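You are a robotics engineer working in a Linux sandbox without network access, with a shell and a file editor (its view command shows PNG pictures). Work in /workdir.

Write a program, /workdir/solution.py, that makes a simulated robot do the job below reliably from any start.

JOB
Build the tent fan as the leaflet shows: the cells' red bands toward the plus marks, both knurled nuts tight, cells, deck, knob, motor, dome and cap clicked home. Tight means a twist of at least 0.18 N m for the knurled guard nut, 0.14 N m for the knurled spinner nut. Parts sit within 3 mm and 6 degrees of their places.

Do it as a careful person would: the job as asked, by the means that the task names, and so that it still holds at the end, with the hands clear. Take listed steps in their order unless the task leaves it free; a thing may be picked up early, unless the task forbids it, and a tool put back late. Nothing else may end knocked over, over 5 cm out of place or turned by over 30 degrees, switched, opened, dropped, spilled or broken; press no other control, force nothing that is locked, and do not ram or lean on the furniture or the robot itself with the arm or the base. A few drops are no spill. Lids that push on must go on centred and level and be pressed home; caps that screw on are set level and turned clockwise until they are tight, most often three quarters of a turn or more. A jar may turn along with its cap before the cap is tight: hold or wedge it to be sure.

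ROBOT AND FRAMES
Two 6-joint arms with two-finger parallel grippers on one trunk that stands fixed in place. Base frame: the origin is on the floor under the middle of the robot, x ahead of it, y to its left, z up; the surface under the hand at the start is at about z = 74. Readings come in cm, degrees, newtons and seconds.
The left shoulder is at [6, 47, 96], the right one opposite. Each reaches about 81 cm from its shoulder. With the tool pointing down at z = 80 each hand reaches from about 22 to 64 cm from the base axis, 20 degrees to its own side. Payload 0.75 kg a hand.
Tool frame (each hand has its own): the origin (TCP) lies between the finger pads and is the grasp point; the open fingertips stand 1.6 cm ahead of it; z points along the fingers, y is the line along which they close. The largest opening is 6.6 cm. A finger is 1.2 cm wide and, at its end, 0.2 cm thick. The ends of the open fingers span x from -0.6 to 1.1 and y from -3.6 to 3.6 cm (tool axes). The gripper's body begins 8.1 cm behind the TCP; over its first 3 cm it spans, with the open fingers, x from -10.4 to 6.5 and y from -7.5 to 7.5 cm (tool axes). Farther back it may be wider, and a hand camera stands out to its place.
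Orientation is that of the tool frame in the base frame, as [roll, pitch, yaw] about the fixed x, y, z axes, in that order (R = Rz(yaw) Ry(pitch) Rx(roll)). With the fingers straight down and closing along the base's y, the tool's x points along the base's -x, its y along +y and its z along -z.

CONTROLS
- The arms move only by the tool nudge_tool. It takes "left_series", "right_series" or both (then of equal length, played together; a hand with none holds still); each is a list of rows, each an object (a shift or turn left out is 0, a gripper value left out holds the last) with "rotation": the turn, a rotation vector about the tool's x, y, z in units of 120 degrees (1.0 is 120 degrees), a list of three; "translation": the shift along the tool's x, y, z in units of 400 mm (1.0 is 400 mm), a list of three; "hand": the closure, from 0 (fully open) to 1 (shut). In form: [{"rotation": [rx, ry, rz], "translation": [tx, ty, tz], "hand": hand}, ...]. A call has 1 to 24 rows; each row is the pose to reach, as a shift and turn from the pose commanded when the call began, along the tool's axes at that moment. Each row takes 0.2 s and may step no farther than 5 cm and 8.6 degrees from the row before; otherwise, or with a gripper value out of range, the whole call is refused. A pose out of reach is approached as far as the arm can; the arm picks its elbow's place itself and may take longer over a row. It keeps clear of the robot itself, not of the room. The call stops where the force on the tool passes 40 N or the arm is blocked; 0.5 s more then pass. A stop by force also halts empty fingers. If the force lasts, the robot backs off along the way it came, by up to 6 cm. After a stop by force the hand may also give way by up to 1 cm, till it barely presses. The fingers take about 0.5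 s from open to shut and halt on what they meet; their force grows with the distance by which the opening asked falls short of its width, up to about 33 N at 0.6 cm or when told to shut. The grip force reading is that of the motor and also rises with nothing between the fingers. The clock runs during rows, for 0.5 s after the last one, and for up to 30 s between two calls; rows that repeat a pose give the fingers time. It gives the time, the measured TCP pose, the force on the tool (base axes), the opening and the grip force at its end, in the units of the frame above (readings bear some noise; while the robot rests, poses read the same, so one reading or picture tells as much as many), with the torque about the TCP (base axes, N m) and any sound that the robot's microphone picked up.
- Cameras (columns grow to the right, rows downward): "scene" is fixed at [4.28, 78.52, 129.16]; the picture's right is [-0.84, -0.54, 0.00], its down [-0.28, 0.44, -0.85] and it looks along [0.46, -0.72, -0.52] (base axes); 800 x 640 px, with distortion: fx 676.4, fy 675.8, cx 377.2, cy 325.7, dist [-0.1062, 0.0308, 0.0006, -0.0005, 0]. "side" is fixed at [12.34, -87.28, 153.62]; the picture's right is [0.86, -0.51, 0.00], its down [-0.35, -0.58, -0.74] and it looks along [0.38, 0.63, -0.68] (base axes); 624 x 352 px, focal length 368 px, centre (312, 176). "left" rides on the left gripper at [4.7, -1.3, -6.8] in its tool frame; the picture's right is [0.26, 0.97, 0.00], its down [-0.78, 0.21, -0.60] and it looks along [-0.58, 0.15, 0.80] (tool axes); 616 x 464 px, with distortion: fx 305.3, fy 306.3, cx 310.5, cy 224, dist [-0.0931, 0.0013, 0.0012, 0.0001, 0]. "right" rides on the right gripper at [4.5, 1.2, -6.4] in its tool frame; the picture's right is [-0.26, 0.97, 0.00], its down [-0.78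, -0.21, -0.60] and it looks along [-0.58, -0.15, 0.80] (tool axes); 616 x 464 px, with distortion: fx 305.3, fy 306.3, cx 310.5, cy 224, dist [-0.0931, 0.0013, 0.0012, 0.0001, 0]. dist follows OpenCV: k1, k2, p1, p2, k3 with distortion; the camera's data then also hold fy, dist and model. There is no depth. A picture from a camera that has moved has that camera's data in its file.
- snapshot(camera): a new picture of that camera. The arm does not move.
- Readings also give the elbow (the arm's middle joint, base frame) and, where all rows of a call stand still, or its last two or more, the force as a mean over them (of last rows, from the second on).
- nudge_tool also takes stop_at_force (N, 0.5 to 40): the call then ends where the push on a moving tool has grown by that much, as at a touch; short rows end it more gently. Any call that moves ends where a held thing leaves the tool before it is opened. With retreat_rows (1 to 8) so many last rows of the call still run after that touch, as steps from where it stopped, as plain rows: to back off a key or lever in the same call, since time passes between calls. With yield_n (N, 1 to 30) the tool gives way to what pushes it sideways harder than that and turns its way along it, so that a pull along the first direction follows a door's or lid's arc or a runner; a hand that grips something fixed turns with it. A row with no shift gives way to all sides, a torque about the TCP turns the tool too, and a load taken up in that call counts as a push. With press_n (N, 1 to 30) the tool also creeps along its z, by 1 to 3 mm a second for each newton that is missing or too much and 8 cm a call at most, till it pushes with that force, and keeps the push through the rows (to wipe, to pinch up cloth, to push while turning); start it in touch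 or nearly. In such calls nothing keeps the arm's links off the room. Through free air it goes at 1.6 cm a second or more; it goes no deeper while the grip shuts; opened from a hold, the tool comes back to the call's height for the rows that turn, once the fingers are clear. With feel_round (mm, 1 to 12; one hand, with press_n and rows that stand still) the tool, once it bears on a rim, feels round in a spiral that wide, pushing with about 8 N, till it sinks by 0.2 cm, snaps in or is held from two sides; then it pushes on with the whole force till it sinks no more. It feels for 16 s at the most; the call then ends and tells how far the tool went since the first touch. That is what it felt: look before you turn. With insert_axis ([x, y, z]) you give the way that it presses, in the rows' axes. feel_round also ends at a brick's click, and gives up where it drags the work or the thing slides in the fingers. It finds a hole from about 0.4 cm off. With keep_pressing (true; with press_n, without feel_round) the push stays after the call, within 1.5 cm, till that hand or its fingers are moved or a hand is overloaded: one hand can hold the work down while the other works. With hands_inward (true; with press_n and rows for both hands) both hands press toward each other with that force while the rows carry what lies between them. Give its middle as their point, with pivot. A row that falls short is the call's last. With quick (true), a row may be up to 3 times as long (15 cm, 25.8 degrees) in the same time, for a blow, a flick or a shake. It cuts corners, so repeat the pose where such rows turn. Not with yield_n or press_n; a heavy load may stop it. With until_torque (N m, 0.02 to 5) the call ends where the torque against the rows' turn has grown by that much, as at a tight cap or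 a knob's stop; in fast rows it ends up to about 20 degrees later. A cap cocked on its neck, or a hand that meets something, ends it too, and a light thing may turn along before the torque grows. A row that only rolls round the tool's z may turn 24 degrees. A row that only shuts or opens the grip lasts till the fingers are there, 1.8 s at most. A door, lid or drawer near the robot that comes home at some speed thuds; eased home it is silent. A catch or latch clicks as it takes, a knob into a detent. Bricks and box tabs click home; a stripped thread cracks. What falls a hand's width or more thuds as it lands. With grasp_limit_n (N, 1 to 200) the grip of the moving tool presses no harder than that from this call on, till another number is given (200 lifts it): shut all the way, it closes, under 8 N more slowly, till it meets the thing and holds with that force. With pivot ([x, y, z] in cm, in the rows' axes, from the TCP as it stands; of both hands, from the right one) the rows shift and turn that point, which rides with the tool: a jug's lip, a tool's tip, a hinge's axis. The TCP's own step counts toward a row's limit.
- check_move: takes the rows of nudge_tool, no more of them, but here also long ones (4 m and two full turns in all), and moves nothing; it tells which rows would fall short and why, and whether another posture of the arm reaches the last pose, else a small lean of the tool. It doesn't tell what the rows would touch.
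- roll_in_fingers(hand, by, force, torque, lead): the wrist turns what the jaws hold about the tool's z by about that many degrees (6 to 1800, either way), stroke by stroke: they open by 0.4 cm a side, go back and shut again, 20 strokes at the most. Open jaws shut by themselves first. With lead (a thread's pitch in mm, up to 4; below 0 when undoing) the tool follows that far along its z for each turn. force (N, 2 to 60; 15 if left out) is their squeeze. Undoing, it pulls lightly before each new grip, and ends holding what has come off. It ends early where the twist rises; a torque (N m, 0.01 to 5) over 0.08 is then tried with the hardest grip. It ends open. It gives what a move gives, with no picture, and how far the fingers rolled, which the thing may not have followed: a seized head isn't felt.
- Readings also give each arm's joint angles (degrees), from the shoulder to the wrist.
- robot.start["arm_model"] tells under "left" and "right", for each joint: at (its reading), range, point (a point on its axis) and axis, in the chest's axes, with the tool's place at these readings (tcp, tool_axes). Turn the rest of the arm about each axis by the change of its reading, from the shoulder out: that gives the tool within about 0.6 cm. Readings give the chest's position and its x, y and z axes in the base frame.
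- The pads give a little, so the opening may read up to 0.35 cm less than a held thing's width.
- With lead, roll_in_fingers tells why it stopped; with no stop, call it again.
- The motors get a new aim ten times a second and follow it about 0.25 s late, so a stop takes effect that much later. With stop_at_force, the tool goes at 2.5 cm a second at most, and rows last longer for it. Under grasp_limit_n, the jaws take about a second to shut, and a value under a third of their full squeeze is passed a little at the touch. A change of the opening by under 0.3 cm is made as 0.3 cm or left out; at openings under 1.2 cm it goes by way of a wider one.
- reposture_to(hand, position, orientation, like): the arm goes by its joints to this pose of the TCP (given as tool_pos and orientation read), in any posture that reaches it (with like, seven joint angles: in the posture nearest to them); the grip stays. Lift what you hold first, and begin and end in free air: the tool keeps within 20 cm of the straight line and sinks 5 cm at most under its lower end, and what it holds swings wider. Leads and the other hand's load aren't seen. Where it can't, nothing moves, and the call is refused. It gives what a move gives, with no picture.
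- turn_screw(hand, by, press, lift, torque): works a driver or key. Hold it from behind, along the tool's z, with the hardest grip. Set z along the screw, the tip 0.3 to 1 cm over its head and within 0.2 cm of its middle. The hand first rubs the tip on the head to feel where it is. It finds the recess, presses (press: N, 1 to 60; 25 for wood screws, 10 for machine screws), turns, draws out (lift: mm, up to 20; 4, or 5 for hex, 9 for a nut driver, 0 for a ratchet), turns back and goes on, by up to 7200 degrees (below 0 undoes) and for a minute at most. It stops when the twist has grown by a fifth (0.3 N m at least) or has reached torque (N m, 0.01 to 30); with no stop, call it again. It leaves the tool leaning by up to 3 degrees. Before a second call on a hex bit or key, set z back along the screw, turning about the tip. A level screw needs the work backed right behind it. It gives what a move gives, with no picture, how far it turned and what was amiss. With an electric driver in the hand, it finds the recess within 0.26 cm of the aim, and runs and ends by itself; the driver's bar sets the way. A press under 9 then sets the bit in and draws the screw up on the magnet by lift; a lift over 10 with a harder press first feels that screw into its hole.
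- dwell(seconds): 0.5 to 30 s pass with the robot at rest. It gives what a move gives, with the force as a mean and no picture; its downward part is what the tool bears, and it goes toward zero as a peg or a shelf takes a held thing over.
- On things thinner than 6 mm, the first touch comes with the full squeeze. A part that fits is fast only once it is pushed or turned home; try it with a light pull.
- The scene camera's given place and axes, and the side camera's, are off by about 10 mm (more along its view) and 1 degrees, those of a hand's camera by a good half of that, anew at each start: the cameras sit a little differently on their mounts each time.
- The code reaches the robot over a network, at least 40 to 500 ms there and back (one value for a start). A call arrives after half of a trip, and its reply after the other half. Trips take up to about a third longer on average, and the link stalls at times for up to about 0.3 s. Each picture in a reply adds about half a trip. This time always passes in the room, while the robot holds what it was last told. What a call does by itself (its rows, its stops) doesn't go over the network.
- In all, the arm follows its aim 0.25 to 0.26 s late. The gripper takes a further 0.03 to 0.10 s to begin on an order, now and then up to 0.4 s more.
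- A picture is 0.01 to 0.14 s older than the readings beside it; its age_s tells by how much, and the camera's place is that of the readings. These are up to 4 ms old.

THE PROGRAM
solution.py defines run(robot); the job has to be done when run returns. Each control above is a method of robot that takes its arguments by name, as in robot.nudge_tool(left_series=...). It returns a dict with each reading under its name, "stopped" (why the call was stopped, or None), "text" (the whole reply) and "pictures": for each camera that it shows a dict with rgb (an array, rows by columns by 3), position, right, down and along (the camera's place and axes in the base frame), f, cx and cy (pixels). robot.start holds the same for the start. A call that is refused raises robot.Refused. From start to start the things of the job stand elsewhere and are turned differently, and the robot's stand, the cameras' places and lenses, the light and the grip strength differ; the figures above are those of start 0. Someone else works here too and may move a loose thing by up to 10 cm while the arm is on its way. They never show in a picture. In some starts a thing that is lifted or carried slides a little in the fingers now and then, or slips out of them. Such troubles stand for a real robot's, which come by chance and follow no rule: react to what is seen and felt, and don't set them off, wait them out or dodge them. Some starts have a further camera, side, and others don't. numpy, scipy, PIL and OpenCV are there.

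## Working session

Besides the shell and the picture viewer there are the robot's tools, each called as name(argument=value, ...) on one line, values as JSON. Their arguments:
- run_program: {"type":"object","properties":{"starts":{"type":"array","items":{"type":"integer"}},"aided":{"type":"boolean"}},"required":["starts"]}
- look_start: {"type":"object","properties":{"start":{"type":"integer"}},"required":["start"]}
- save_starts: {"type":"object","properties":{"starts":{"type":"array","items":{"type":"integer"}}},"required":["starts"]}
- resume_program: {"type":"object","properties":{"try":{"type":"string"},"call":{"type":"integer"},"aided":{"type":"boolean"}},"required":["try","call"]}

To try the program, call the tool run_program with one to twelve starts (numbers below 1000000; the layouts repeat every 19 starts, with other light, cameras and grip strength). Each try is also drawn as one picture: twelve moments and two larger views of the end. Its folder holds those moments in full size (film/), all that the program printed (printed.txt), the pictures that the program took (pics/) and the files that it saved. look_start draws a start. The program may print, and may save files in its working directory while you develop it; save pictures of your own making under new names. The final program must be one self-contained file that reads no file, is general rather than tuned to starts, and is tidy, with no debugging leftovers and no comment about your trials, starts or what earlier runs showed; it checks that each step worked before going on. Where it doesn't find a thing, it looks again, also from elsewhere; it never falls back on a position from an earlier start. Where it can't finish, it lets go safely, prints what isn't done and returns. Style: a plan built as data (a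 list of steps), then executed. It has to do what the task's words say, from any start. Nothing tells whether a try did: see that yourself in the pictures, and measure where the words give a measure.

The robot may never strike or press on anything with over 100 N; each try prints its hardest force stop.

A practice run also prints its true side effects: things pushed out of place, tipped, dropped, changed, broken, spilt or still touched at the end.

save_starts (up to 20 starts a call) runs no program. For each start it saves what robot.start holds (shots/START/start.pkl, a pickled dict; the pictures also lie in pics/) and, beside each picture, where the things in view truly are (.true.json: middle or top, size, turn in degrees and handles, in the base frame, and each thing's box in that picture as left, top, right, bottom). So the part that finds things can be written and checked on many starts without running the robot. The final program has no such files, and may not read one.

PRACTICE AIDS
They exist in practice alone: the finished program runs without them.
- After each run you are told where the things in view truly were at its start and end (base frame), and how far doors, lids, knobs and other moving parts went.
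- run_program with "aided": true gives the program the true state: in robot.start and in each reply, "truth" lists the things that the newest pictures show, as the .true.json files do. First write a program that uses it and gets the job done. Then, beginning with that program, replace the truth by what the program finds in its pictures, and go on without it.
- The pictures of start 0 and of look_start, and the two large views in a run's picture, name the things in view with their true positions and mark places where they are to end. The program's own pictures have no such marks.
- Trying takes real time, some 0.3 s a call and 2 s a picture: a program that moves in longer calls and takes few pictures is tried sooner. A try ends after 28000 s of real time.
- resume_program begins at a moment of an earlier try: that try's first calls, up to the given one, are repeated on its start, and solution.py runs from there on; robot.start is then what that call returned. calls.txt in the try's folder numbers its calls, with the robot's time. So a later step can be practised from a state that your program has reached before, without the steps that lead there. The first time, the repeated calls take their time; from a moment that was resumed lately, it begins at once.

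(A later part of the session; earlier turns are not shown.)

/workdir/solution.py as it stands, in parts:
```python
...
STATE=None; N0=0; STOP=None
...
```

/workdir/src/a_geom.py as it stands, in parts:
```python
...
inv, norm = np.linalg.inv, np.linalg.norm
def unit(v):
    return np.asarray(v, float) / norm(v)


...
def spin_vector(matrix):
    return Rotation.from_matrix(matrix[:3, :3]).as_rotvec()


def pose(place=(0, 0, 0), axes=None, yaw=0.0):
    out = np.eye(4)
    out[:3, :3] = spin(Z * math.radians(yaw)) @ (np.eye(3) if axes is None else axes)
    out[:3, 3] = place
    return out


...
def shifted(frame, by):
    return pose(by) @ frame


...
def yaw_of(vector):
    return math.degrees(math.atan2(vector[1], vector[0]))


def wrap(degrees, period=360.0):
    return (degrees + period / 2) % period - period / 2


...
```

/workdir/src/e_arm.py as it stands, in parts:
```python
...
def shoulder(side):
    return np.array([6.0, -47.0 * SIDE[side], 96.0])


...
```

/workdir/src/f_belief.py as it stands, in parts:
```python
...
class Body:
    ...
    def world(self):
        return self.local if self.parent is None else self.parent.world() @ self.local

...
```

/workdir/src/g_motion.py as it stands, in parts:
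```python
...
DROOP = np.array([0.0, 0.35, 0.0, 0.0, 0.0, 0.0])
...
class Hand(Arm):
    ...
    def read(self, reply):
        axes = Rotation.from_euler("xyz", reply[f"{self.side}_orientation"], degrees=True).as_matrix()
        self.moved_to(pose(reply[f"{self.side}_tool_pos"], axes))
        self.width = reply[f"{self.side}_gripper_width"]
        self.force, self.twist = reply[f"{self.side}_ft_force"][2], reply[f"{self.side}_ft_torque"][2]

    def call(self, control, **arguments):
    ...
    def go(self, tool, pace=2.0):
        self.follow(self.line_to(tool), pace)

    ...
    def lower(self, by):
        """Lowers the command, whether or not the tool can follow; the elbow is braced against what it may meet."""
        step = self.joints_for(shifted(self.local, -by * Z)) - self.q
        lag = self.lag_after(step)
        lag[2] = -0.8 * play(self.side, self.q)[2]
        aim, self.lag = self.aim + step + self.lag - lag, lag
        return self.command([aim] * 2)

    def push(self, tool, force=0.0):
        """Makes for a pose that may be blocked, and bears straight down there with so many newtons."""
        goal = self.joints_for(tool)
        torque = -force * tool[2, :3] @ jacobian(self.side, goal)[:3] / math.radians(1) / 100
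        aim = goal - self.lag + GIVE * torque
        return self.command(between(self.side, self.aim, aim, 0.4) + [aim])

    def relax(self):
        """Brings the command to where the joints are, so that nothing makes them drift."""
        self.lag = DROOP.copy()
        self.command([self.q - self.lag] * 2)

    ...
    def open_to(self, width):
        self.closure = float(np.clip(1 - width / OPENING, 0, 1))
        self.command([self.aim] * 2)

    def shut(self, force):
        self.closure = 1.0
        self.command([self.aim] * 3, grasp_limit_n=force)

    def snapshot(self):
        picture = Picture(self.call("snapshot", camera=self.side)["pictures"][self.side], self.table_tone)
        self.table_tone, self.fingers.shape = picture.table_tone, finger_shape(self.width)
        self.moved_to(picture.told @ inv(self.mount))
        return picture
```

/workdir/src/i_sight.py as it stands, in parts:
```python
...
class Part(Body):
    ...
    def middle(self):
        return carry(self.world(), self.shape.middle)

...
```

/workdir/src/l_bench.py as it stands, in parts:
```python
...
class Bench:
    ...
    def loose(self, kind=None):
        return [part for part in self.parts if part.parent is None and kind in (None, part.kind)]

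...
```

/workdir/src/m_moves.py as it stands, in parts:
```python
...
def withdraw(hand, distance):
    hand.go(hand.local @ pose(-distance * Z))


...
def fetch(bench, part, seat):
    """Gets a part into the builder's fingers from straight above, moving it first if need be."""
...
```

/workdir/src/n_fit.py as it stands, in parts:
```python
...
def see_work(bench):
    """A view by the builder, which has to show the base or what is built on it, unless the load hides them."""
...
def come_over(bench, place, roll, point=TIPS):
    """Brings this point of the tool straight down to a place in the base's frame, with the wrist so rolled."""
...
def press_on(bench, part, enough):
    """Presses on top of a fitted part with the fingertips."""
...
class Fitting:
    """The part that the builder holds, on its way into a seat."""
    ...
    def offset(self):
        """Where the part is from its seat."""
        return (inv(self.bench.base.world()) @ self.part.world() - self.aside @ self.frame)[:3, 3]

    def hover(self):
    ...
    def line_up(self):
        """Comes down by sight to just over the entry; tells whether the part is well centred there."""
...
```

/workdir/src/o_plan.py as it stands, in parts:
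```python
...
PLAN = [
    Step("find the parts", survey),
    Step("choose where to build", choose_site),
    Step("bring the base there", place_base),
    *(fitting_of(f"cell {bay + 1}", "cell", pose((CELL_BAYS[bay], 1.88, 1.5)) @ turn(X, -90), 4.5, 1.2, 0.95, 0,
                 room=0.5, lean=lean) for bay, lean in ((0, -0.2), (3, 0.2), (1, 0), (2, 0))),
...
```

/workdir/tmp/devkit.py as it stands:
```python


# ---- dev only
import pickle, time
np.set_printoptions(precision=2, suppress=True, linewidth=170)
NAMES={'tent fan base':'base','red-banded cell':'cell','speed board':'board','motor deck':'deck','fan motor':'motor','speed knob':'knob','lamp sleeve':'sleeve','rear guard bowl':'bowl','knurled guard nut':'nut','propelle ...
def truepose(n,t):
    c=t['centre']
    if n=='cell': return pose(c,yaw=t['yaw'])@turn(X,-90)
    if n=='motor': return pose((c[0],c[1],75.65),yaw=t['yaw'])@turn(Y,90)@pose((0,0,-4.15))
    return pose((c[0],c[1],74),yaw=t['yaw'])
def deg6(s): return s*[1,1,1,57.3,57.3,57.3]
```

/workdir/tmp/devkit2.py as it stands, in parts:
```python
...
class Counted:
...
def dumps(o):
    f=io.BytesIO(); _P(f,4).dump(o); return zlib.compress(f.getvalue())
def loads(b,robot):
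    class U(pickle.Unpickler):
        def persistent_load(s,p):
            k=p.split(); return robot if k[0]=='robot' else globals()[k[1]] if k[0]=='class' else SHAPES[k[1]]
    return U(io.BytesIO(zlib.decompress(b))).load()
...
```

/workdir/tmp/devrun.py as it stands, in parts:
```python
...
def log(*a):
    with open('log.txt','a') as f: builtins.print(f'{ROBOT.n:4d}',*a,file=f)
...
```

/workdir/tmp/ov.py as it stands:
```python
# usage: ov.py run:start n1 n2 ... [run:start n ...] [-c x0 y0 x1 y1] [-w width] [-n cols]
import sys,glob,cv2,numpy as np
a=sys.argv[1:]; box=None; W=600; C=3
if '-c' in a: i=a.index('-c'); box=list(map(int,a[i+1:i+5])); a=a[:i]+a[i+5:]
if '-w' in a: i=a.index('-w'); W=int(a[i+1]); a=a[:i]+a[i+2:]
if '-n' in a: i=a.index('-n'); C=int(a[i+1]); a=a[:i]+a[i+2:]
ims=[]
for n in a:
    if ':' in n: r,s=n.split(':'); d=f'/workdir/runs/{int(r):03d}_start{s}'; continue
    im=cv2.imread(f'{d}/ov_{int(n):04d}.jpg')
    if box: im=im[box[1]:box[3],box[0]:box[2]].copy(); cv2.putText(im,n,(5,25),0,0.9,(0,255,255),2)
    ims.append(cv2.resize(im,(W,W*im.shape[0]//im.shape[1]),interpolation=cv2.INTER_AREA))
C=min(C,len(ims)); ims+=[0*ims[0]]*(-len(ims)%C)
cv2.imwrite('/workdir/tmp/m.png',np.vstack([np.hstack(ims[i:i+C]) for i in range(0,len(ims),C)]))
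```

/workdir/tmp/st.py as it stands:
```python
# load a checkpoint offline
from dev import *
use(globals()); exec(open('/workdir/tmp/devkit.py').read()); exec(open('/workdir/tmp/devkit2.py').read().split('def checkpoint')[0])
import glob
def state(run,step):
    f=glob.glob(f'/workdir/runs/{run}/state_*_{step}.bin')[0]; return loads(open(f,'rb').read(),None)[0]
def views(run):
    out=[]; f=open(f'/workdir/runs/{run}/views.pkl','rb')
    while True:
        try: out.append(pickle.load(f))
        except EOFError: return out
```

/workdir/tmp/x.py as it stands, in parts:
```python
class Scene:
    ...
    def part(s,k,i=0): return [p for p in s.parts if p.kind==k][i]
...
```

```bash
cd /workdir && grep " X " runs/042_start14/log.txt | cut -c1-420 | sed 's/np.float64//g' | tr -s ' '
```

```text
 614 X truth keys {'name': 'tent fan base', 'centre': [45.6, 58.9, 75.5], 'size': [13.0, 13.0, 3.0], 'yaw': 17.0, 'tilt': 0, 'foot_top_z': [74.0, 77.0]}
 625 X grip 0.48 [] base [45.6 58.9 75.5] motor [45.6 58.9 81.5]
 630 X pull [((0.02), -4.5, []), ((0.02), -6.1, []), ((0.02), -7.4, []), ((0.03), -8.5, [])] base [45.3 58.9 75.5] deck [45.3 58.9 77.5] motor [45.3 58.9 81.6]
 634 X down [] base [45.5 58.9 75.5] deck [45.5 58.9 77.5] motor [45.5 58.9 81.6]
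 641 X press [(4, 2.0, (85.46), []), (8, 3.5, (85.46), []), (12, 8.6, (85.46), []), (16, 16.3, (85.44), []), (20, 19.5, (85.44), [])] release [] base [45.5 58.9 75.5] motor [45.5 58.9 81.5]
 653 X side 11 moved 0.18 [] [-1.1, 1.7, 0.0] base [45.5 58.9 75.5] motor [45.5 58.9 81.5]
 655 X back [] base [45.5 58.9 75.5] motor [45.5 58.9 81.6]
 660 X pull [((0.03), -4.6, []), ((0.04), -6.1, []), ((0.05), -8.3, []), ((0.1), -8.6, [])] base [45.1 58.8 75.6] deck [45.1 58.8 77.6] motor [45.1 58.8 81.6]
 664 X down [] base [45.5 58.9 75.6] deck [45.5 58.9 77.6] motor [45.4 58.9 81.6]
 674 X press [(4, 0.0, (85.46), []), (8, 2.2, (85.44), []), (12, 8.9, (85.43), []), (16, 13.9, (85.42), []), (20, 19.1, (85.41), []), (24, 20.0, (85.41), []), (28, 21.3, (85.32), []), (31, 20.9, (84.96), [])] release [] base [45.4 58.8 75.5] motor [45.4 58.8 81.6]
 679 X pull [((0.04), 0.0, []), ((0.05), -3.2, []), ((0.05), -3.0, []), ((0.1), -4.4, [])] base [45. 58.7 75.6] deck [45. 58.7 77.6] motor [45. 58.8 81.6]
 683 X down [] base [45.4 58.8 75.6] deck [45.4 58.9 77.6] motor [45.4 58.9 81.6]
 694 X grip 0.48 [] base [45.4 58.8 75.5] motor [45.4 58.8 81.6]
 706 X side 11 moved -0.05 [] [1.1, -2.7, -1.0] base [45.4 58.8 75.5] motor [45.4 58.8 81.6]
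 708 X back [] base [45.4 58.8 75.5] motor [45.4 58.8 81.6]
 718 X press [(4, 0.7, (85.56), []), (8, 6.3, (85.56), []), (12, 8.5, (85.56), []), (16, 16.3, (85.54), []), (20, 18.1, (85.54), []), (24, 18.9, (85.4), []), (28, 22.7, (85.21), []), (31, 21.4, (84.68), [])] release [] base [45.4 58.8 75.5] motor [45.4 58.8 81.5]
 730 X side 11 moved 0.54 [] [-1.0, 1.8, -0.2] base [45.5 58.4 75.5] motor [45.5 58.4 81.6]
 732 X back [] base [45.5 58.4 75.5] motor [45.5 58.4 81.6]
 742 X press [(4, 2.4, (84.67), []), (8, 4.1, (84.67), []), (12, 8.7, (84.67), []), (16, 14.0, (84.65), []), (20, 20.9, (84.64), []), (24, 21.5, (84.63), []), (28, 21.7, (84.46), []), (31, 21.8, (84.1), [])] release [] base [45.5 58.4 75.5] motor [45.5 58.4 81.5]
 754 X side 11 moved -0.03 [] [1.3, -2.9, -0.4] base [45.5 58.4 75.5] motor [45.5 58.4 81.6]
 756 X back [] base [45.5 58.4 75.5] motor [45.5 58.4 81.5]
 766 X press [(4, 1.6, (84.12), []), (8, 4.4, (84.12), []), (12, 10.8, (84.11), []), (16, 15.4, (84.1), []), (20, 18.9, (84.1), []), (24, 22.0, (84.1), []), (28, 27.3, (84.08), []), (31, 28.3, (84.08), [])] release [] base [45.5 58.4 75.5] motor [45.5 58.4 81.5]
```

```bash
cd /workdir && for s in 3 12; do sed -n '/===== 13/,/===== 15/p' runs/041_start$s/log.txt | grep -B4 -A7 "pop" | grep -v " see " | cut -c1-100 | awk '{printf "%s;", $0}' | tr -s ' ' | cut -c1-1500; echo; echo; done; grep -l "pop" runs/0[0-3]*/printed.txt | tr '\n' ' '
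```

```text
 590 push 0 z 83.82 lag -0.20 F 0.8 ; 591 push 0 z 83.78 lag 0.01 F 5.2 ; 592 push 0 z 83.77 lag 0.25 F 10.7 ; 593 push 0 z 83.23 lag -0.04 F 3.2 ; 594 ## nudge_tool heard: pop; 594 push 0 z 83.02 lag 0.20 F 7.6 ; 595 push 0 z 82.97 lag 0.40 F 11.5 ; 596 push 4 z 82.97 lag 0.10 F 12.3 ; 596 sink True off [-0.07 -0.12 0.5 ] tilt 0.2 F 12.3 w 3.99 ['pop']; 597 push 4 z 82.98 lag 0.10 F 11.5 ; 597 press None off [-0.07 -0.12 0.51] tilt 0.3 F 11.5 w 3.99 ['pop']; 598 push 0 z 82.98 lag 0.00 F 9.7 ; 599 ## nudge_tool heard: snap; 601 ===== 14 tighten the guard nut 754 s; 610 come_over [-0.06 -0.08 0.12] q6 -151;--; 619 recover ; 620 TROUBLE recover nudge_tool was refused: row 1 steps farther than a row can; nothing moved; 620 recover ; 621 TROUBLE recover nudge_tool was refused: row 1 steps farther than a row can; nothing moved; 624 ## nudge_tool heard: pop; 624 real 794 s;


 616 push 0 z 83.90 lag -0.06 F 3.1 ; 617 push 0 z 83.65 lag -0.06 F 2.1 ; 618 push 0 z 83.52 lag 0.06 F 4.2 ; 619 push 0 z 83.18 lag -0.03 F 2.0 ; 620 ## nudge_tool heard: pop; 620 push 0 z 82.99 lag 0.23 F 8.6 ; 621 push 0 z 82.99 lag 0.48 F 13.0 ; 622 push 4 z 82.98 lag 0.09 F 14.9 ; 622 sink True off [ 0.01 -0.13 0.57] tilt 0.4 F 14.9 w 4.05 ['pop']; 623 push 4 z 82.98 lag 0.10 F 15.7 ; 623 press None off [ 0.01 -0.14 0.57] tilt 0.4 F 15.7 w 4.05 ['pop']; 624 push 0 z 82.99 lag 0.01 F 10.1 ; 625 ## nudge_tool heard: snap; 627 ===== 14 tighten the guard nut 775 s; 636 come_over [0.01 0.04 0.03] q6 -150; 637 shut 12 w 4.11; 639 roll 300 q6 -175 T 0.08 F -0.3 w 4.11 ; 641 roll -300 q6 124 T -0.05 F -0.9 w 5.22 ; 643 ## nudge_tool heard: pop; 643 TROUBLE tighten the guard nut the left arm cannot reach; 643 recover ; 646 locate base; 659 come_over [-0.06 0.01 -0.03] q6 -150;


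runs/021_start12/printed.txt runs/022_start12/printed.txt runs/023_start12/printed.txt runs/024_start12/printed.txt runs/029_start12/printed.txt runs/030_start12/printed.txt runs/032_start12/printed.txt runs/033_start12/printed.txt runs/034_start12/printed.txt runs/035_start12/printed.txt 
```

```bash
cd /workdir && for r in 029 030 032 033 034 035; do echo "== $r"; grep -n -B1 -E "pop|snap" runs/${r}_start12/printed.txt | grep -v "^--" | cut -c1-105 | tr -s ' ' | head -14; done 2>/dev/null | cut -c1-105 | head -75
```

```text
== 029
29-== checkpoint 794 spinon
30:796 q6 -151.9 F [-0.9 0. 0. ] T [0.11, 0.13, 0.04] w 2.55 None ['heard: pop']
== 030
1-796 q6 147.7 F [2. 1. 3.] T [0.07, 0.07, 0.01] w 2.49 None []
2:797 q6 -151.6 F [-0.8 0.9 0.7] T [0.04, -0.07, 0.0] w 2.49 None ['heard: pop']
3- tool [0.02 0.07 0.02]
4:799 q6 -151.7 F [4.3 0. 0.5] T [0.07, 0.15, -0.01] w 3.57 None ['heard: snap']
6-803 q6 151.8 F [ 4.1 -0.5 4.6] T [0.07, 0.19, -0.01] w 2.4 None []
7:804 q6 -147.8 F [2. 0.9 2.7] T [0.1, 0.12, -0.01] w 2.4 None ['heard: pop']
8- tool [-0.03 0.1 0.04]
9:806 q6 -147.6 F [2.3 0.7 0.5] T [0.04, 0.15, -0.05] w 3.6 None ['heard: snap']
15-817 q6 152.0 F [ 1.2 -0.1 2.3] T [0.04, 0.03, 0.0] w 2.49 None []
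16:818 q6 -147.4 F [-1. 0.9 4.1] T [0.05, 0.11, 0.07] w 2.49 None ['heard: pop']
17- tool [-0.08 0.05 0.07]
18:820 q6 -147.2 F [ 1.9 0.1 -1.2] T [0.03, 0.15, 0.02] w 3.6 None ['heard: snap']
== 032
12-q6 -16.0 [ 0.2 -0.5 13.1] 0.52 2.37 [] bas z75.5 y19.0 pro z83.5 y-135.0 spi z85.5 y118.0 nut z81.3 y8
13:q6 -19.2 [ 0. 1.4 15. ] 0.66 2.4 ['heard: pop'] bas z75.5 y19.0 pro z83.5 y-136.0 spi z85.5 y117.0 n
14:870 q6 -23.4 F [ 0.1 -0.7 3.2] T [0.1, 0.15, -0.05] w 3.6 None ['heard: snap']
== 033
29- push 12 off [-0.02 0.04 0.25 -0.03 -0.18 -0.24] F [ 0.8 -0.2 18.4] []
30: push 16 off [-0.03 0.09 0.15 -0.03 -0.18 -0.25] F [-0.4 0. 21.5] ['heard: snap, pop']
== 034
14-969 q6 -4.4 F [ 1.2 0.5 -4.3] T [-0.04, 0.14, 0.02] w 4.71 None []
15:970 q6 -4.5 F [-4.2 0.1 2.7] T [-0.09, -0.27, 0.06] w 4.71 None ['heard: pop']
20--0.03754109494985869 bas 75.5 dec 77.5 sle 78.8 bow 82.4 pro 83.6 spi 85.6 nut 81.4 dom 85.9
21:979 q6 -4.6 F [ 5.9 -0.6 12.7] T [-0.12, 0.28, 0.01] w 4.71 None ['heard: snap']
== 035
22- sink 0.4 off [ 0.03 -0.07 0.55 -0.14 -0.16 -0.04] F [-0.5 0. 4.8] []
23: ## 1001 nudge_tool heard: pop
24: sink 0.2 off [ 0. -0. 0.27 -0.01 -0.14 -0.04] F [0.4 0.4 2.7] ['heard: pop']
27- push 8 off [ 0.01 0.01 0.15 0.13 -0.12 0.16] F [ 1.2 0.1 14. ] []
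28: ## 1005 nudge_tool heard: snap
29: push 12 off [-0.03 0.07 0.03 0.19 -0.03 0.25] F [-2.3 1.6 17.5] ['heard: snap']
38-8 [-0.02 0.01 -0.01] [ 0.6 0.8 14.2]
39: ## 1025 nudge_tool heard: snap
49-24 [-0.01 0.03 -0.03] [ 5.2 -0.9 33.1]
50: ## 1040 nudge_tool heard: pop
```

```bash
cd /workdir && cat > tmp/x1.py <<'E'
def tru(B):
    B.builder.snapshot(); T={NAMES.get(t['name']):t for t in ROBOT.truth}
    return ' '.join(f"{k[:3]}{T[k]['centre'][2]}/{T[k].get('tilt')}" for k in ('base','deck','motor','bowl','dome','cap') if k in T)
def run(robot):
    global ROBOT
    ROBOT=robot=Counted(robot,N0); B,i=loads(base64.b64decode(STATE),robot); h=B.builder
    def heard(): s=list(B.sounds); B.sounds.clear(); return s
    heard()
    def pull():
        h.open_to(5.9); come_over(B,(9.73+3.35)*Z,0); h.relax(); h.shut(200); out=[heard()]; z=h.local
        for k in (0.3,0.6,0.9,1.2): h.go(shifted(z,k*Z),0.5); out.append((h.force,*heard()))
        t=tru(B); back=[]
        for k in (0.6,0.2,-0.05): h.push(shifted(z,k*Z)); back+=heard()
        h.push(h.local); h.open_to(5.9); back+=['open']+heard(); withdraw(h,3); log('X pull',out,t,'down',back,heard(),tru(B))
    def press(top):
        out=[]
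        def en(f): out.append((f,*heard()) if B.sounds else None); return f>=top
        press_on(B,B.parts[-1],en); s=heard(); h.call('dwell',seconds=2); log('X press',top,[o for o in out if o],'release',s,'dwell',heard(),tru(B))
    try:
        pull(); press(24); pull(); press(24); press(24); pull(); press(12); pull()
    except Trouble as t: log('X',t)
E
./py build.py tmp/x1.py runs/041_start6/state_1303_20.bin | grep -v "LONG\|UNUSED"
```

```text
(no output)
```

resume_program(try="041_start6", call=1303, aided=true)

```text
start 6: the program ran to its end; ended at 2044 s after 169 calls; force stops 0; side effects: none; picture: runs/043_start6/film.png
truly, at the start (base frame, cm): tent fan base middle [50.8, -4.3, 75.5], turned -176.0 degrees; speed board middle [35.4, -20.1, 75.6], turned -80.0 degrees; lamp sleeve middle [35.4, 47.8, 75.4], turned 108.0 degrees; rear guard bowl middle [55.7, 40.3, 75.9], turned -147.0 degrees; propeller middle [50.4, -19.5, 75.2], turned 179.0 degrees; red-banded cell middle [40.4, 5.4, 74.9], turned 176.0 degrees; red-banded cell middle [36.8, 35.3, 74.9], turned -18.0 degrees; red-banded cell middle [39.1, -3.7, 74.9], turned -30.0 degrees; red-banded cell middle [35.0, 11.5, 74.9], turned -153.0 degrees; motor deck middle [52.1, 16.7, 74.9], turned 150.0 degrees; speed knob middle [37.0, -36.5, 74.7], turned -23.0 degrees; fan motor middle [36.6, 24.7, 75.6], turned 142.0 degrees; knurled guard nut middle [26.6, -45.4, 74.6], turned -90.0 degrees; knurled spinner nut middle [48.9, -29.8, 74.8], turned -158.0 degrees; domed guard middle [60.8, -48.9, 76.1], turned 50.0 degrees; hub cap middle [36.7, -45.2, 74.7], turned 107.0 degrees
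truly, at the end (base frame, cm): tent fan base middle [45.0, -57.9, 75.5], turned -13.0 degrees; speed board middle [45.2, -62.4, 76.8], turned -13.0 degrees; lamp sleeve middle [45.0, -57.9, 78.8], turned -121.0 degrees; rear guard bowl middle [44.9, -57.9, 82.4], turned -142.0 degrees; propeller middle [44.9, -58.0, 83.6], turned 147.0 degrees; red-banded cell middle [49.5, -57.0, 75.6], turned -14.0 degrees; red-banded cell middle [46.8, -56.3, 75.5], turned -13.0 degrees; red-banded cell middle [41.3, -55.1, 75.6], turned -13.0 degrees; red-banded cell middle [44.1, -55.7, 75.5], turned -13.0 degrees; motor deck middle [45.0, -57.9, 77.5], turned -13.0 degrees; speed knob middle [48.1, -63.1, 78.2], turned 174.0 degrees; fan motor middle [45.0, -57.9, 81.7], turned -12.0 degrees; knurled guard nut middle [45.0, -57.9, 81.4], turned 169.0 degrees; knurled spinner nut middle [45.0, -57.9, 85.6], turned 177.0 degrees; domed guard middle [44.9, -57.9, 85.9], turned 27.0 degrees; hub cap middle [44.9, -57.9, 88.1], turned -15.0 degrees
```

```bash
cd /workdir && grep " X " runs/043_start6/log.txt | cut -c1-420 | sed 's/np.float64//g' | tr -s ' '
```

```text
1325 X pull [[], (-9.6, 'snap'), (-12.0,), (-12.8,), (-12.1,)] bas76.7/0 dec78.7/0 mot82.7/0 bow83.5/0 dom87.0/0 cap89.2/0 down ['open'] [] bas75.5/0 dec77.5/0 mot81.5/0 bow82.3/0 dom85.8/0 cap88.0/0
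1346 X press 24 [(8, 'pop'), (16, 'snap')] release [] dwell [] bas75.5/0 dec77.5/0 mot81.5/0 bow82.3/0 dom85.8/0 cap88.0/0
1368 X pull [[], (-9.3,), (-11.2,), (-12.3,), (-12.1,)] bas76.7/0 dec78.7/0 mot82.7/0 bow83.5/0 dom87.0/0 cap89.2/0 down ['open', 'pop'] [] bas75.5/0 dec77.5/0 mot81.7/0 bow82.4/0 dom85.9/0 cap88.1/0
1389 X press 24 [(16, 'snap')] release ['pop'] dwell [] bas75.5/0 dec77.5/0 mot81.5/0 bow82.3/0 dom85.8/0 cap88.0/0
1410 X press 24 [(16, 'snap')] release [] dwell [] bas75.5/0 dec77.5/0 mot81.5/0 bow82.3/0 dom85.8/0 cap88.0/0
1432 X pull [['pop'], (-6.7,), (-5.4,), (-6.3,), (-6.5,)] bas75.5/0 dec77.5/0 mot82.8/1 bow83.5/1 dom87.0/1 cap89.2/1 down ['open'] [] bas75.5/0 dec77.5/0 mot81.7/1 bow82.4/1 dom85.9/1 cap88.1/1
1450 X press 12 [] release [] dwell [] bas75.5/0 dec77.5/0 mot81.5/0 bow82.3/0 dom85.8/0 cap88.0/0
1472 X pull [[], (-5.6,), (-6.7,), (-6.6,), (-7.0,)] bas75.5/0 dec77.5/0 mot82.8/1 bow83.5/1 dom87.0/1 cap89.2/1 down ['open'] [] bas75.5/0 dec77.5/0 mot81.7/1 bow82.4/1 dom85.9/1 cap88.1/1
```

```bash
cd /workdir && cat > tmp/x2.py <<'E'
def run(robot):
    global ROBOT
    ROBOT=robot=Counted(robot,N0); B,i=loads(base64.b64decode(STATE),robot); h=B.builder; seat=PLAN[10].arguments[0]
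    if not h.load:
        fetch(B,B.loose('motor')[0],seat); Fitting(B,seat).hover(); open(f'state_{ROBOT.n:04d}_10.bin','wb').write(dumps((B,i)))
    f=Fitting(B,seat)
    def off():
        rel=inv(B.base.world())@f.part.world(); d=B.base.world()[:3,:3]@(rel-f.frame)[:3,3]; r=unit((B.site-shoulder(h.side))*(1,1,0))
        return '(%.2f %.2f %.2f y%.1f)'%(d@r,d@np.cross(Z,r),d[2],math.degrees(spin_vector(inv(f.frame)@rel)[2]))
    for k,(x,y) in enumerate(((0,0),(0,0),(0,0),(0.2,0),(0,0.2),(-0.2,0),(0,-0.2),(0.2,0.2),(-0.2,-0.2),(0,0))):
        f.aside=pose((x,y,0)); f.hover(); f.line_up(); out=[off()]; height=f.offset()[2]
        while f.offset()[2]>0.55 and f.offset()[2]<height+0.25:
            height-=0.22; h.lower(0.22)
        out+=[off(),h.force]
        if f.offset()[2]>0.55:
            t=ROBOT.last['t']; r=h.call('nudge_tool',**{h.side+'_series':[dict(hand=1.0)]*2},press_n=6,feel_round=4); h.read(r); h.aim,h.lag=h.q-DROOP,DROOP.copy()
            out+=['feel %.0fs'%(r['t']-t),off(),h.force,[l[:200] for l in r['text'].split('\n') if not l.startswith(('left_','right_','t:','chest'))]]
        log('X',x,y,*out,B.sounds)
        h.push(h.local); h.go(shifted(h.local,2.5*Z),1.0); see_work(B); log('X   after',B.base.middle(),B.sounds); B.sounds.clear()
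E
./py build.py tmp/x2.py runs/041_start6/state_0460_10.bin | grep -v "LONG\|UNUSED"
```

```text
(no output)
```

resume_program(try="041_start6", call=460, aided=true)

```text
start 6: the program ran to its end; ended at 1039 s after 206 calls; force stops 0; side effects: tf motor is still touched; picture: runs/044_start6/film.png
truly, at the start (base frame, cm): tent fan base middle [50.8, -4.3, 75.5], turned -176.0 degrees; speed board middle [35.4, -20.1, 75.6], turned -80.0 degrees; lamp sleeve middle [35.4, 47.8, 75.4], turned 108.0 degrees; rear guard bowl middle [55.7, 40.3, 75.9], turned -147.0 degrees; propeller middle [50.4, -19.5, 75.2], turned 179.0 degrees; red-banded cell middle [40.4, 5.4, 74.9], turned 176.0 degrees; red-banded cell middle [36.8, 35.3, 74.9], turned -18.0 degrees; red-banded cell middle [39.1, -3.7, 74.9], turned -30.0 degrees; red-banded cell middle [35.0, 11.5, 74.9], turned -153.0 degrees; motor deck middle [52.1, 16.7, 74.9], turned 150.0 degrees; speed knob middle [37.0, -36.5, 74.7], turned -23.0 degrees; fan motor middle [36.6, 24.7, 75.6], turned 142.0 degrees; knurled guard nut middle [26.6, -45.4, 74.6], turned -90.0 degrees; knurled spinner nut middle [48.9, -29.8, 74.8], turned -158.0 degrees; domed guard middle [60.8, -48.9, 76.1], turned 50.0 degrees; hub cap middle [36.7, -45.2, 74.7], turned 107.0 degrees
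truly, at the end (base frame, cm): tent fan base middle [43.7, -57.9, 75.5], turned 75.0 degrees; speed board middle [48.2, -57.9, 76.8], turned 75.0 degrees; lamp sleeve middle [35.4, 47.8, 75.4], turned 108.0 degrees; rear guard bowl middle [55.7, 40.3, 75.9], turned -147.0 degrees; propeller middle [50.4, -19.5, 75.2], turned 179.0 degrees; red-banded cell middle [42.2, -56.0, 75.5], turned 75.0 degrees; red-banded cell middle [40.8, -61.4, 75.6], turned 75.0 degrees; red-banded cell middle [41.5, -58.7, 75.5], turned 75.0 degrees; motor deck middle [43.7, -57.9, 77.5], turned 75.0 degrees; speed knob middle [49.0, -55.0, 78.2], turned -98.0 degrees; fan motor middle [42.7, -59.0, 84.2], turned 56.0 degrees; knurled guard nut middle [26.6, -45.4, 74.6], turned -90.0 degrees; knurled spinner nut middle [48.9, -29.8, 74.8], turned -158.0 degrees; domed guard middle [60.8, -48.9, 76.1], turned 50.0 degrees; hub cap middle [36.7, -45.2, 74.7], turned 107.0 degrees; blue fan box middle [36.0, -92.9, 75.9], turned 0.0 degrees
```

```bash
cd /workdir && grep " X " runs/044_start6/log.txt | cut -c1-400 | sed 's/np.float64//g' | tr -s ' '
```

```text
 520 X 0 0 (-0.01 0.02 1.40 y0.6) (0.04 0.00 0.90 y0.7) 12.5 feel 14s (0.53 0.76 0.89 y-0.6) 5.4 ["right joints allow a turn about the tool's z of: [150.0, -200.0]", 'the right tool went since the first touch: [0.67, 0.62, -0.04]'] ['snap']
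 523 X after [ 44.65 -57.83 75.7 ] ['snap']
 535 X 0 0 (-0.08 -0.04 1.27 y0.1) (0.04 -0.04 0.90 y-0.0) 8.0 feel 17s (0.15 -0.28 0.85 y0.7) 6.8 ["right joints allow a turn about the tool's z of: [150.0, -190.0]", 'the right tool went since the first touch: [-0.01, -0.22, -0.05]'] []
 538 X after [ 44.65 -57.83 75.71] []
 551 X 0 0 (-0.02 0.05 1.44 y0.2) (0.12 0.04 0.88 y0.5) 10.4 feel 11s (-0.76 -0.24 0.87 y0.7) 9.0 ["right joints allow a turn about the tool's z of: [150.0, -190.0]", 'the right tool went since the first touch: [-0.97, -0.02, -0.02]'] []
 554 X after [ 44.64 -57.82 75.71] []
 567 X 0.2 0 (0.12 0.24 1.43 y-0.0) (0.18 0.25 0.85 y-0.0) 7.7 feel 17s (0.11 0.12 0.78 y0.2) 8.1 ["right joints allow a turn about the tool's z of: [150.0, -190.0]", 'the right tool went since the first touch: [-0.14, -0.13, -0.06]'] []
 570 X after [ 44.64 -57.82 75.71] []
 583 X 0 0.2 (-0.21 0.04 1.37 y-0.1) (-0.12 0.02 0.88 y-0.1) 9.9 feel 13s (-0.56 0.81 0.86 y0.5) 12.6 ["right joints allow a turn about the tool's z of: [140.0, -200.0]", 'the right tool went since the first touch: [-0.21, 0.91, -0.03]'] []
 586 X after [ 44.64 -57.82 75.71] []
 599 X -0.2 0 (0.02 -0.22 1.42 y-0.1) (0.11 -0.21 0.85 y-0.2) 10.5 feel 17s (0.45 -0.90 0.86 y-0.4) 8.5 ["right joints allow a turn about the tool's z of: [150.0, -200.0]", 'the right tool went since the first touch: [0.1, -0.78, 0.0]'] []
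 602 X after [ 44.64 -57.82 75.71] []
 615 X 0 -0.2 (0.27 -0.03 1.44 y0.1) (0.36 -0.02 0.82 y0.3) 8.9 feel 17s (0.10 -0.09 0.77 y0.1) 7.9 ["right joints allow a turn about the tool's z of: [150.0, -200.0]", 'the right tool went since the first touch: [-0.29, 0.0, -0.09]'] []
 618 X after [ 44.64 -57.82 75.71] []
 631 X 0.2 0.2 (-0.26 0.19 1.39 y0.6) (-0.20 0.21 0.87 y0.7) 10.3 feel 14s (-0.34 1.97 0.87 y1.0) 9.7 ["right joints allow a turn about the tool's z of: [140.0, -200.0]", 'the right tool went since the first touch: [0.37, 1.76, -0.01]'] []
 634 X after [ 44.64 -57.82 75.71] []
 647 X -0.2 -0.2 (0.20 -0.19 1.35 y-0.7) (0.25 -0.20 0.87 y-1.2) 12.9 feel 17s (0.41 -0.90 0.92 y-1.4) 7.2 ["right joints allow a turn about the tool's z of: [140.0, -200.0]", 'the right tool went since the first touch: [-0.07, -0.66, 0.03]'] []
 650 X after [ 44.64 -57.82 75.71] []
 663 X 0 0 (0.11 0.05 1.50 y0.7) (0.23 0.02 0.92 y0.6) 7.1 feel 17s (0.21 -0.01 0.81 y2.7) 8.6 ["right joints allow a turn about the tool's z of: [150.0, -200.0]", 'the right tool went since the first touch: [-0.04, -0.04, -0.07]'] []
 666 X after [ 44.65 -57.82 75.71] []
```

```bash
cd /workdir && grep -E " see |pick|put|locate" runs/044_start6/log.txt | sed 's/ \(base\|boar\|cell\|knob\):0.00\/0//g' | head -22 | cut -c1-120; cat > tmp/t1.py <<'E'
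from st import *
for v in views('044_start6')[:22]:
    m=[(v['cam']@p[1],p[2]) for p in v['parts'] if p[0]=='motor'][0]; print(v['n'],'yaw %.0f'%wrap(yaw_of(m[0][:3,0]),90),end='; ')
E
./py tmp/t1.py; ./py tmp/ov.py 44:6 $(grep " see " runs/044_start6/log.txt | awk '$1>485 {print $1}' | sed -n '1p;2p;5p;8p') -w 600 -n 2 -c 250 0 950 525
```

```text
 460 locate motor
 464    see l fin:0.92/282 moto:0.77/89 
 464 pick motor left at [37.17 24.95 75.64] tilt 43 q [ 27.  27. 140. 149.  32.  28.]
 468    see l fin:0.89/320 
 470    see l fin:0.89/320 
 472    see l fin:0.89/320 
 477    see l fin:0.89/286 moto*:0.69/336 
 477 put motor at [ 34.   -10.    74.02] w 3.15
 481    see l fin:0.70/346 moto*:0.70/337 
 487 locate motor
 492    see r fin:0.92/262 deck:0.00/0 moto:0.92/73 
 492 pick motor right at [33.98 -9.92 78.15] tilt 0 q [ 53.  39.  90.  -1.  53. -12.]
 495    see r fin:0.88/255 
 497    see r fin:0.89/256 
 499    see r fin:0.89/257 
 504    see r fin:0.89/204 moto*:0.72/338 
 507    see r fin:0.81/201 moto*:0.64/326 deck:0.90/269 knob:0.87/42 
 509    see r fin:0.82/202 moto*:0.60/327 deck:0.90/262 knob:0.83/45 
 511    see r fin:0.80/204 moto*:0.61/338 deck:0.90/273 knob:0.87/50 
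 513    see r fin:0.81/202 moto*:0.63/320 deck:0.88/295 knob:0.86/42 
 523    see r fin:0.82/205 moto*:0.70/319 deck:0.89/269 knob:0.87/29 
 525    see r fin:0.81/202 moto*:0.64/329 deck:0.90/260 knob:0.89/41 
464 yaw 0; 468 yaw 36; 470 yaw -1; 472 yaw 32; 477 yaw 4; 481 yaw -23; 492 yaw -0; 495 yaw 2; 497 yaw 2; 499 yaw 2; 504 yaw 1; 507 yaw -15; 509 yaw -14; 511 yaw -15; 513 yaw -14; 523 yaw -15; 525 yaw -14; 527 yaw -15; 529 yaw -15; 538 yaw -14; 540 yaw -14; 542 yaw -15; 
```

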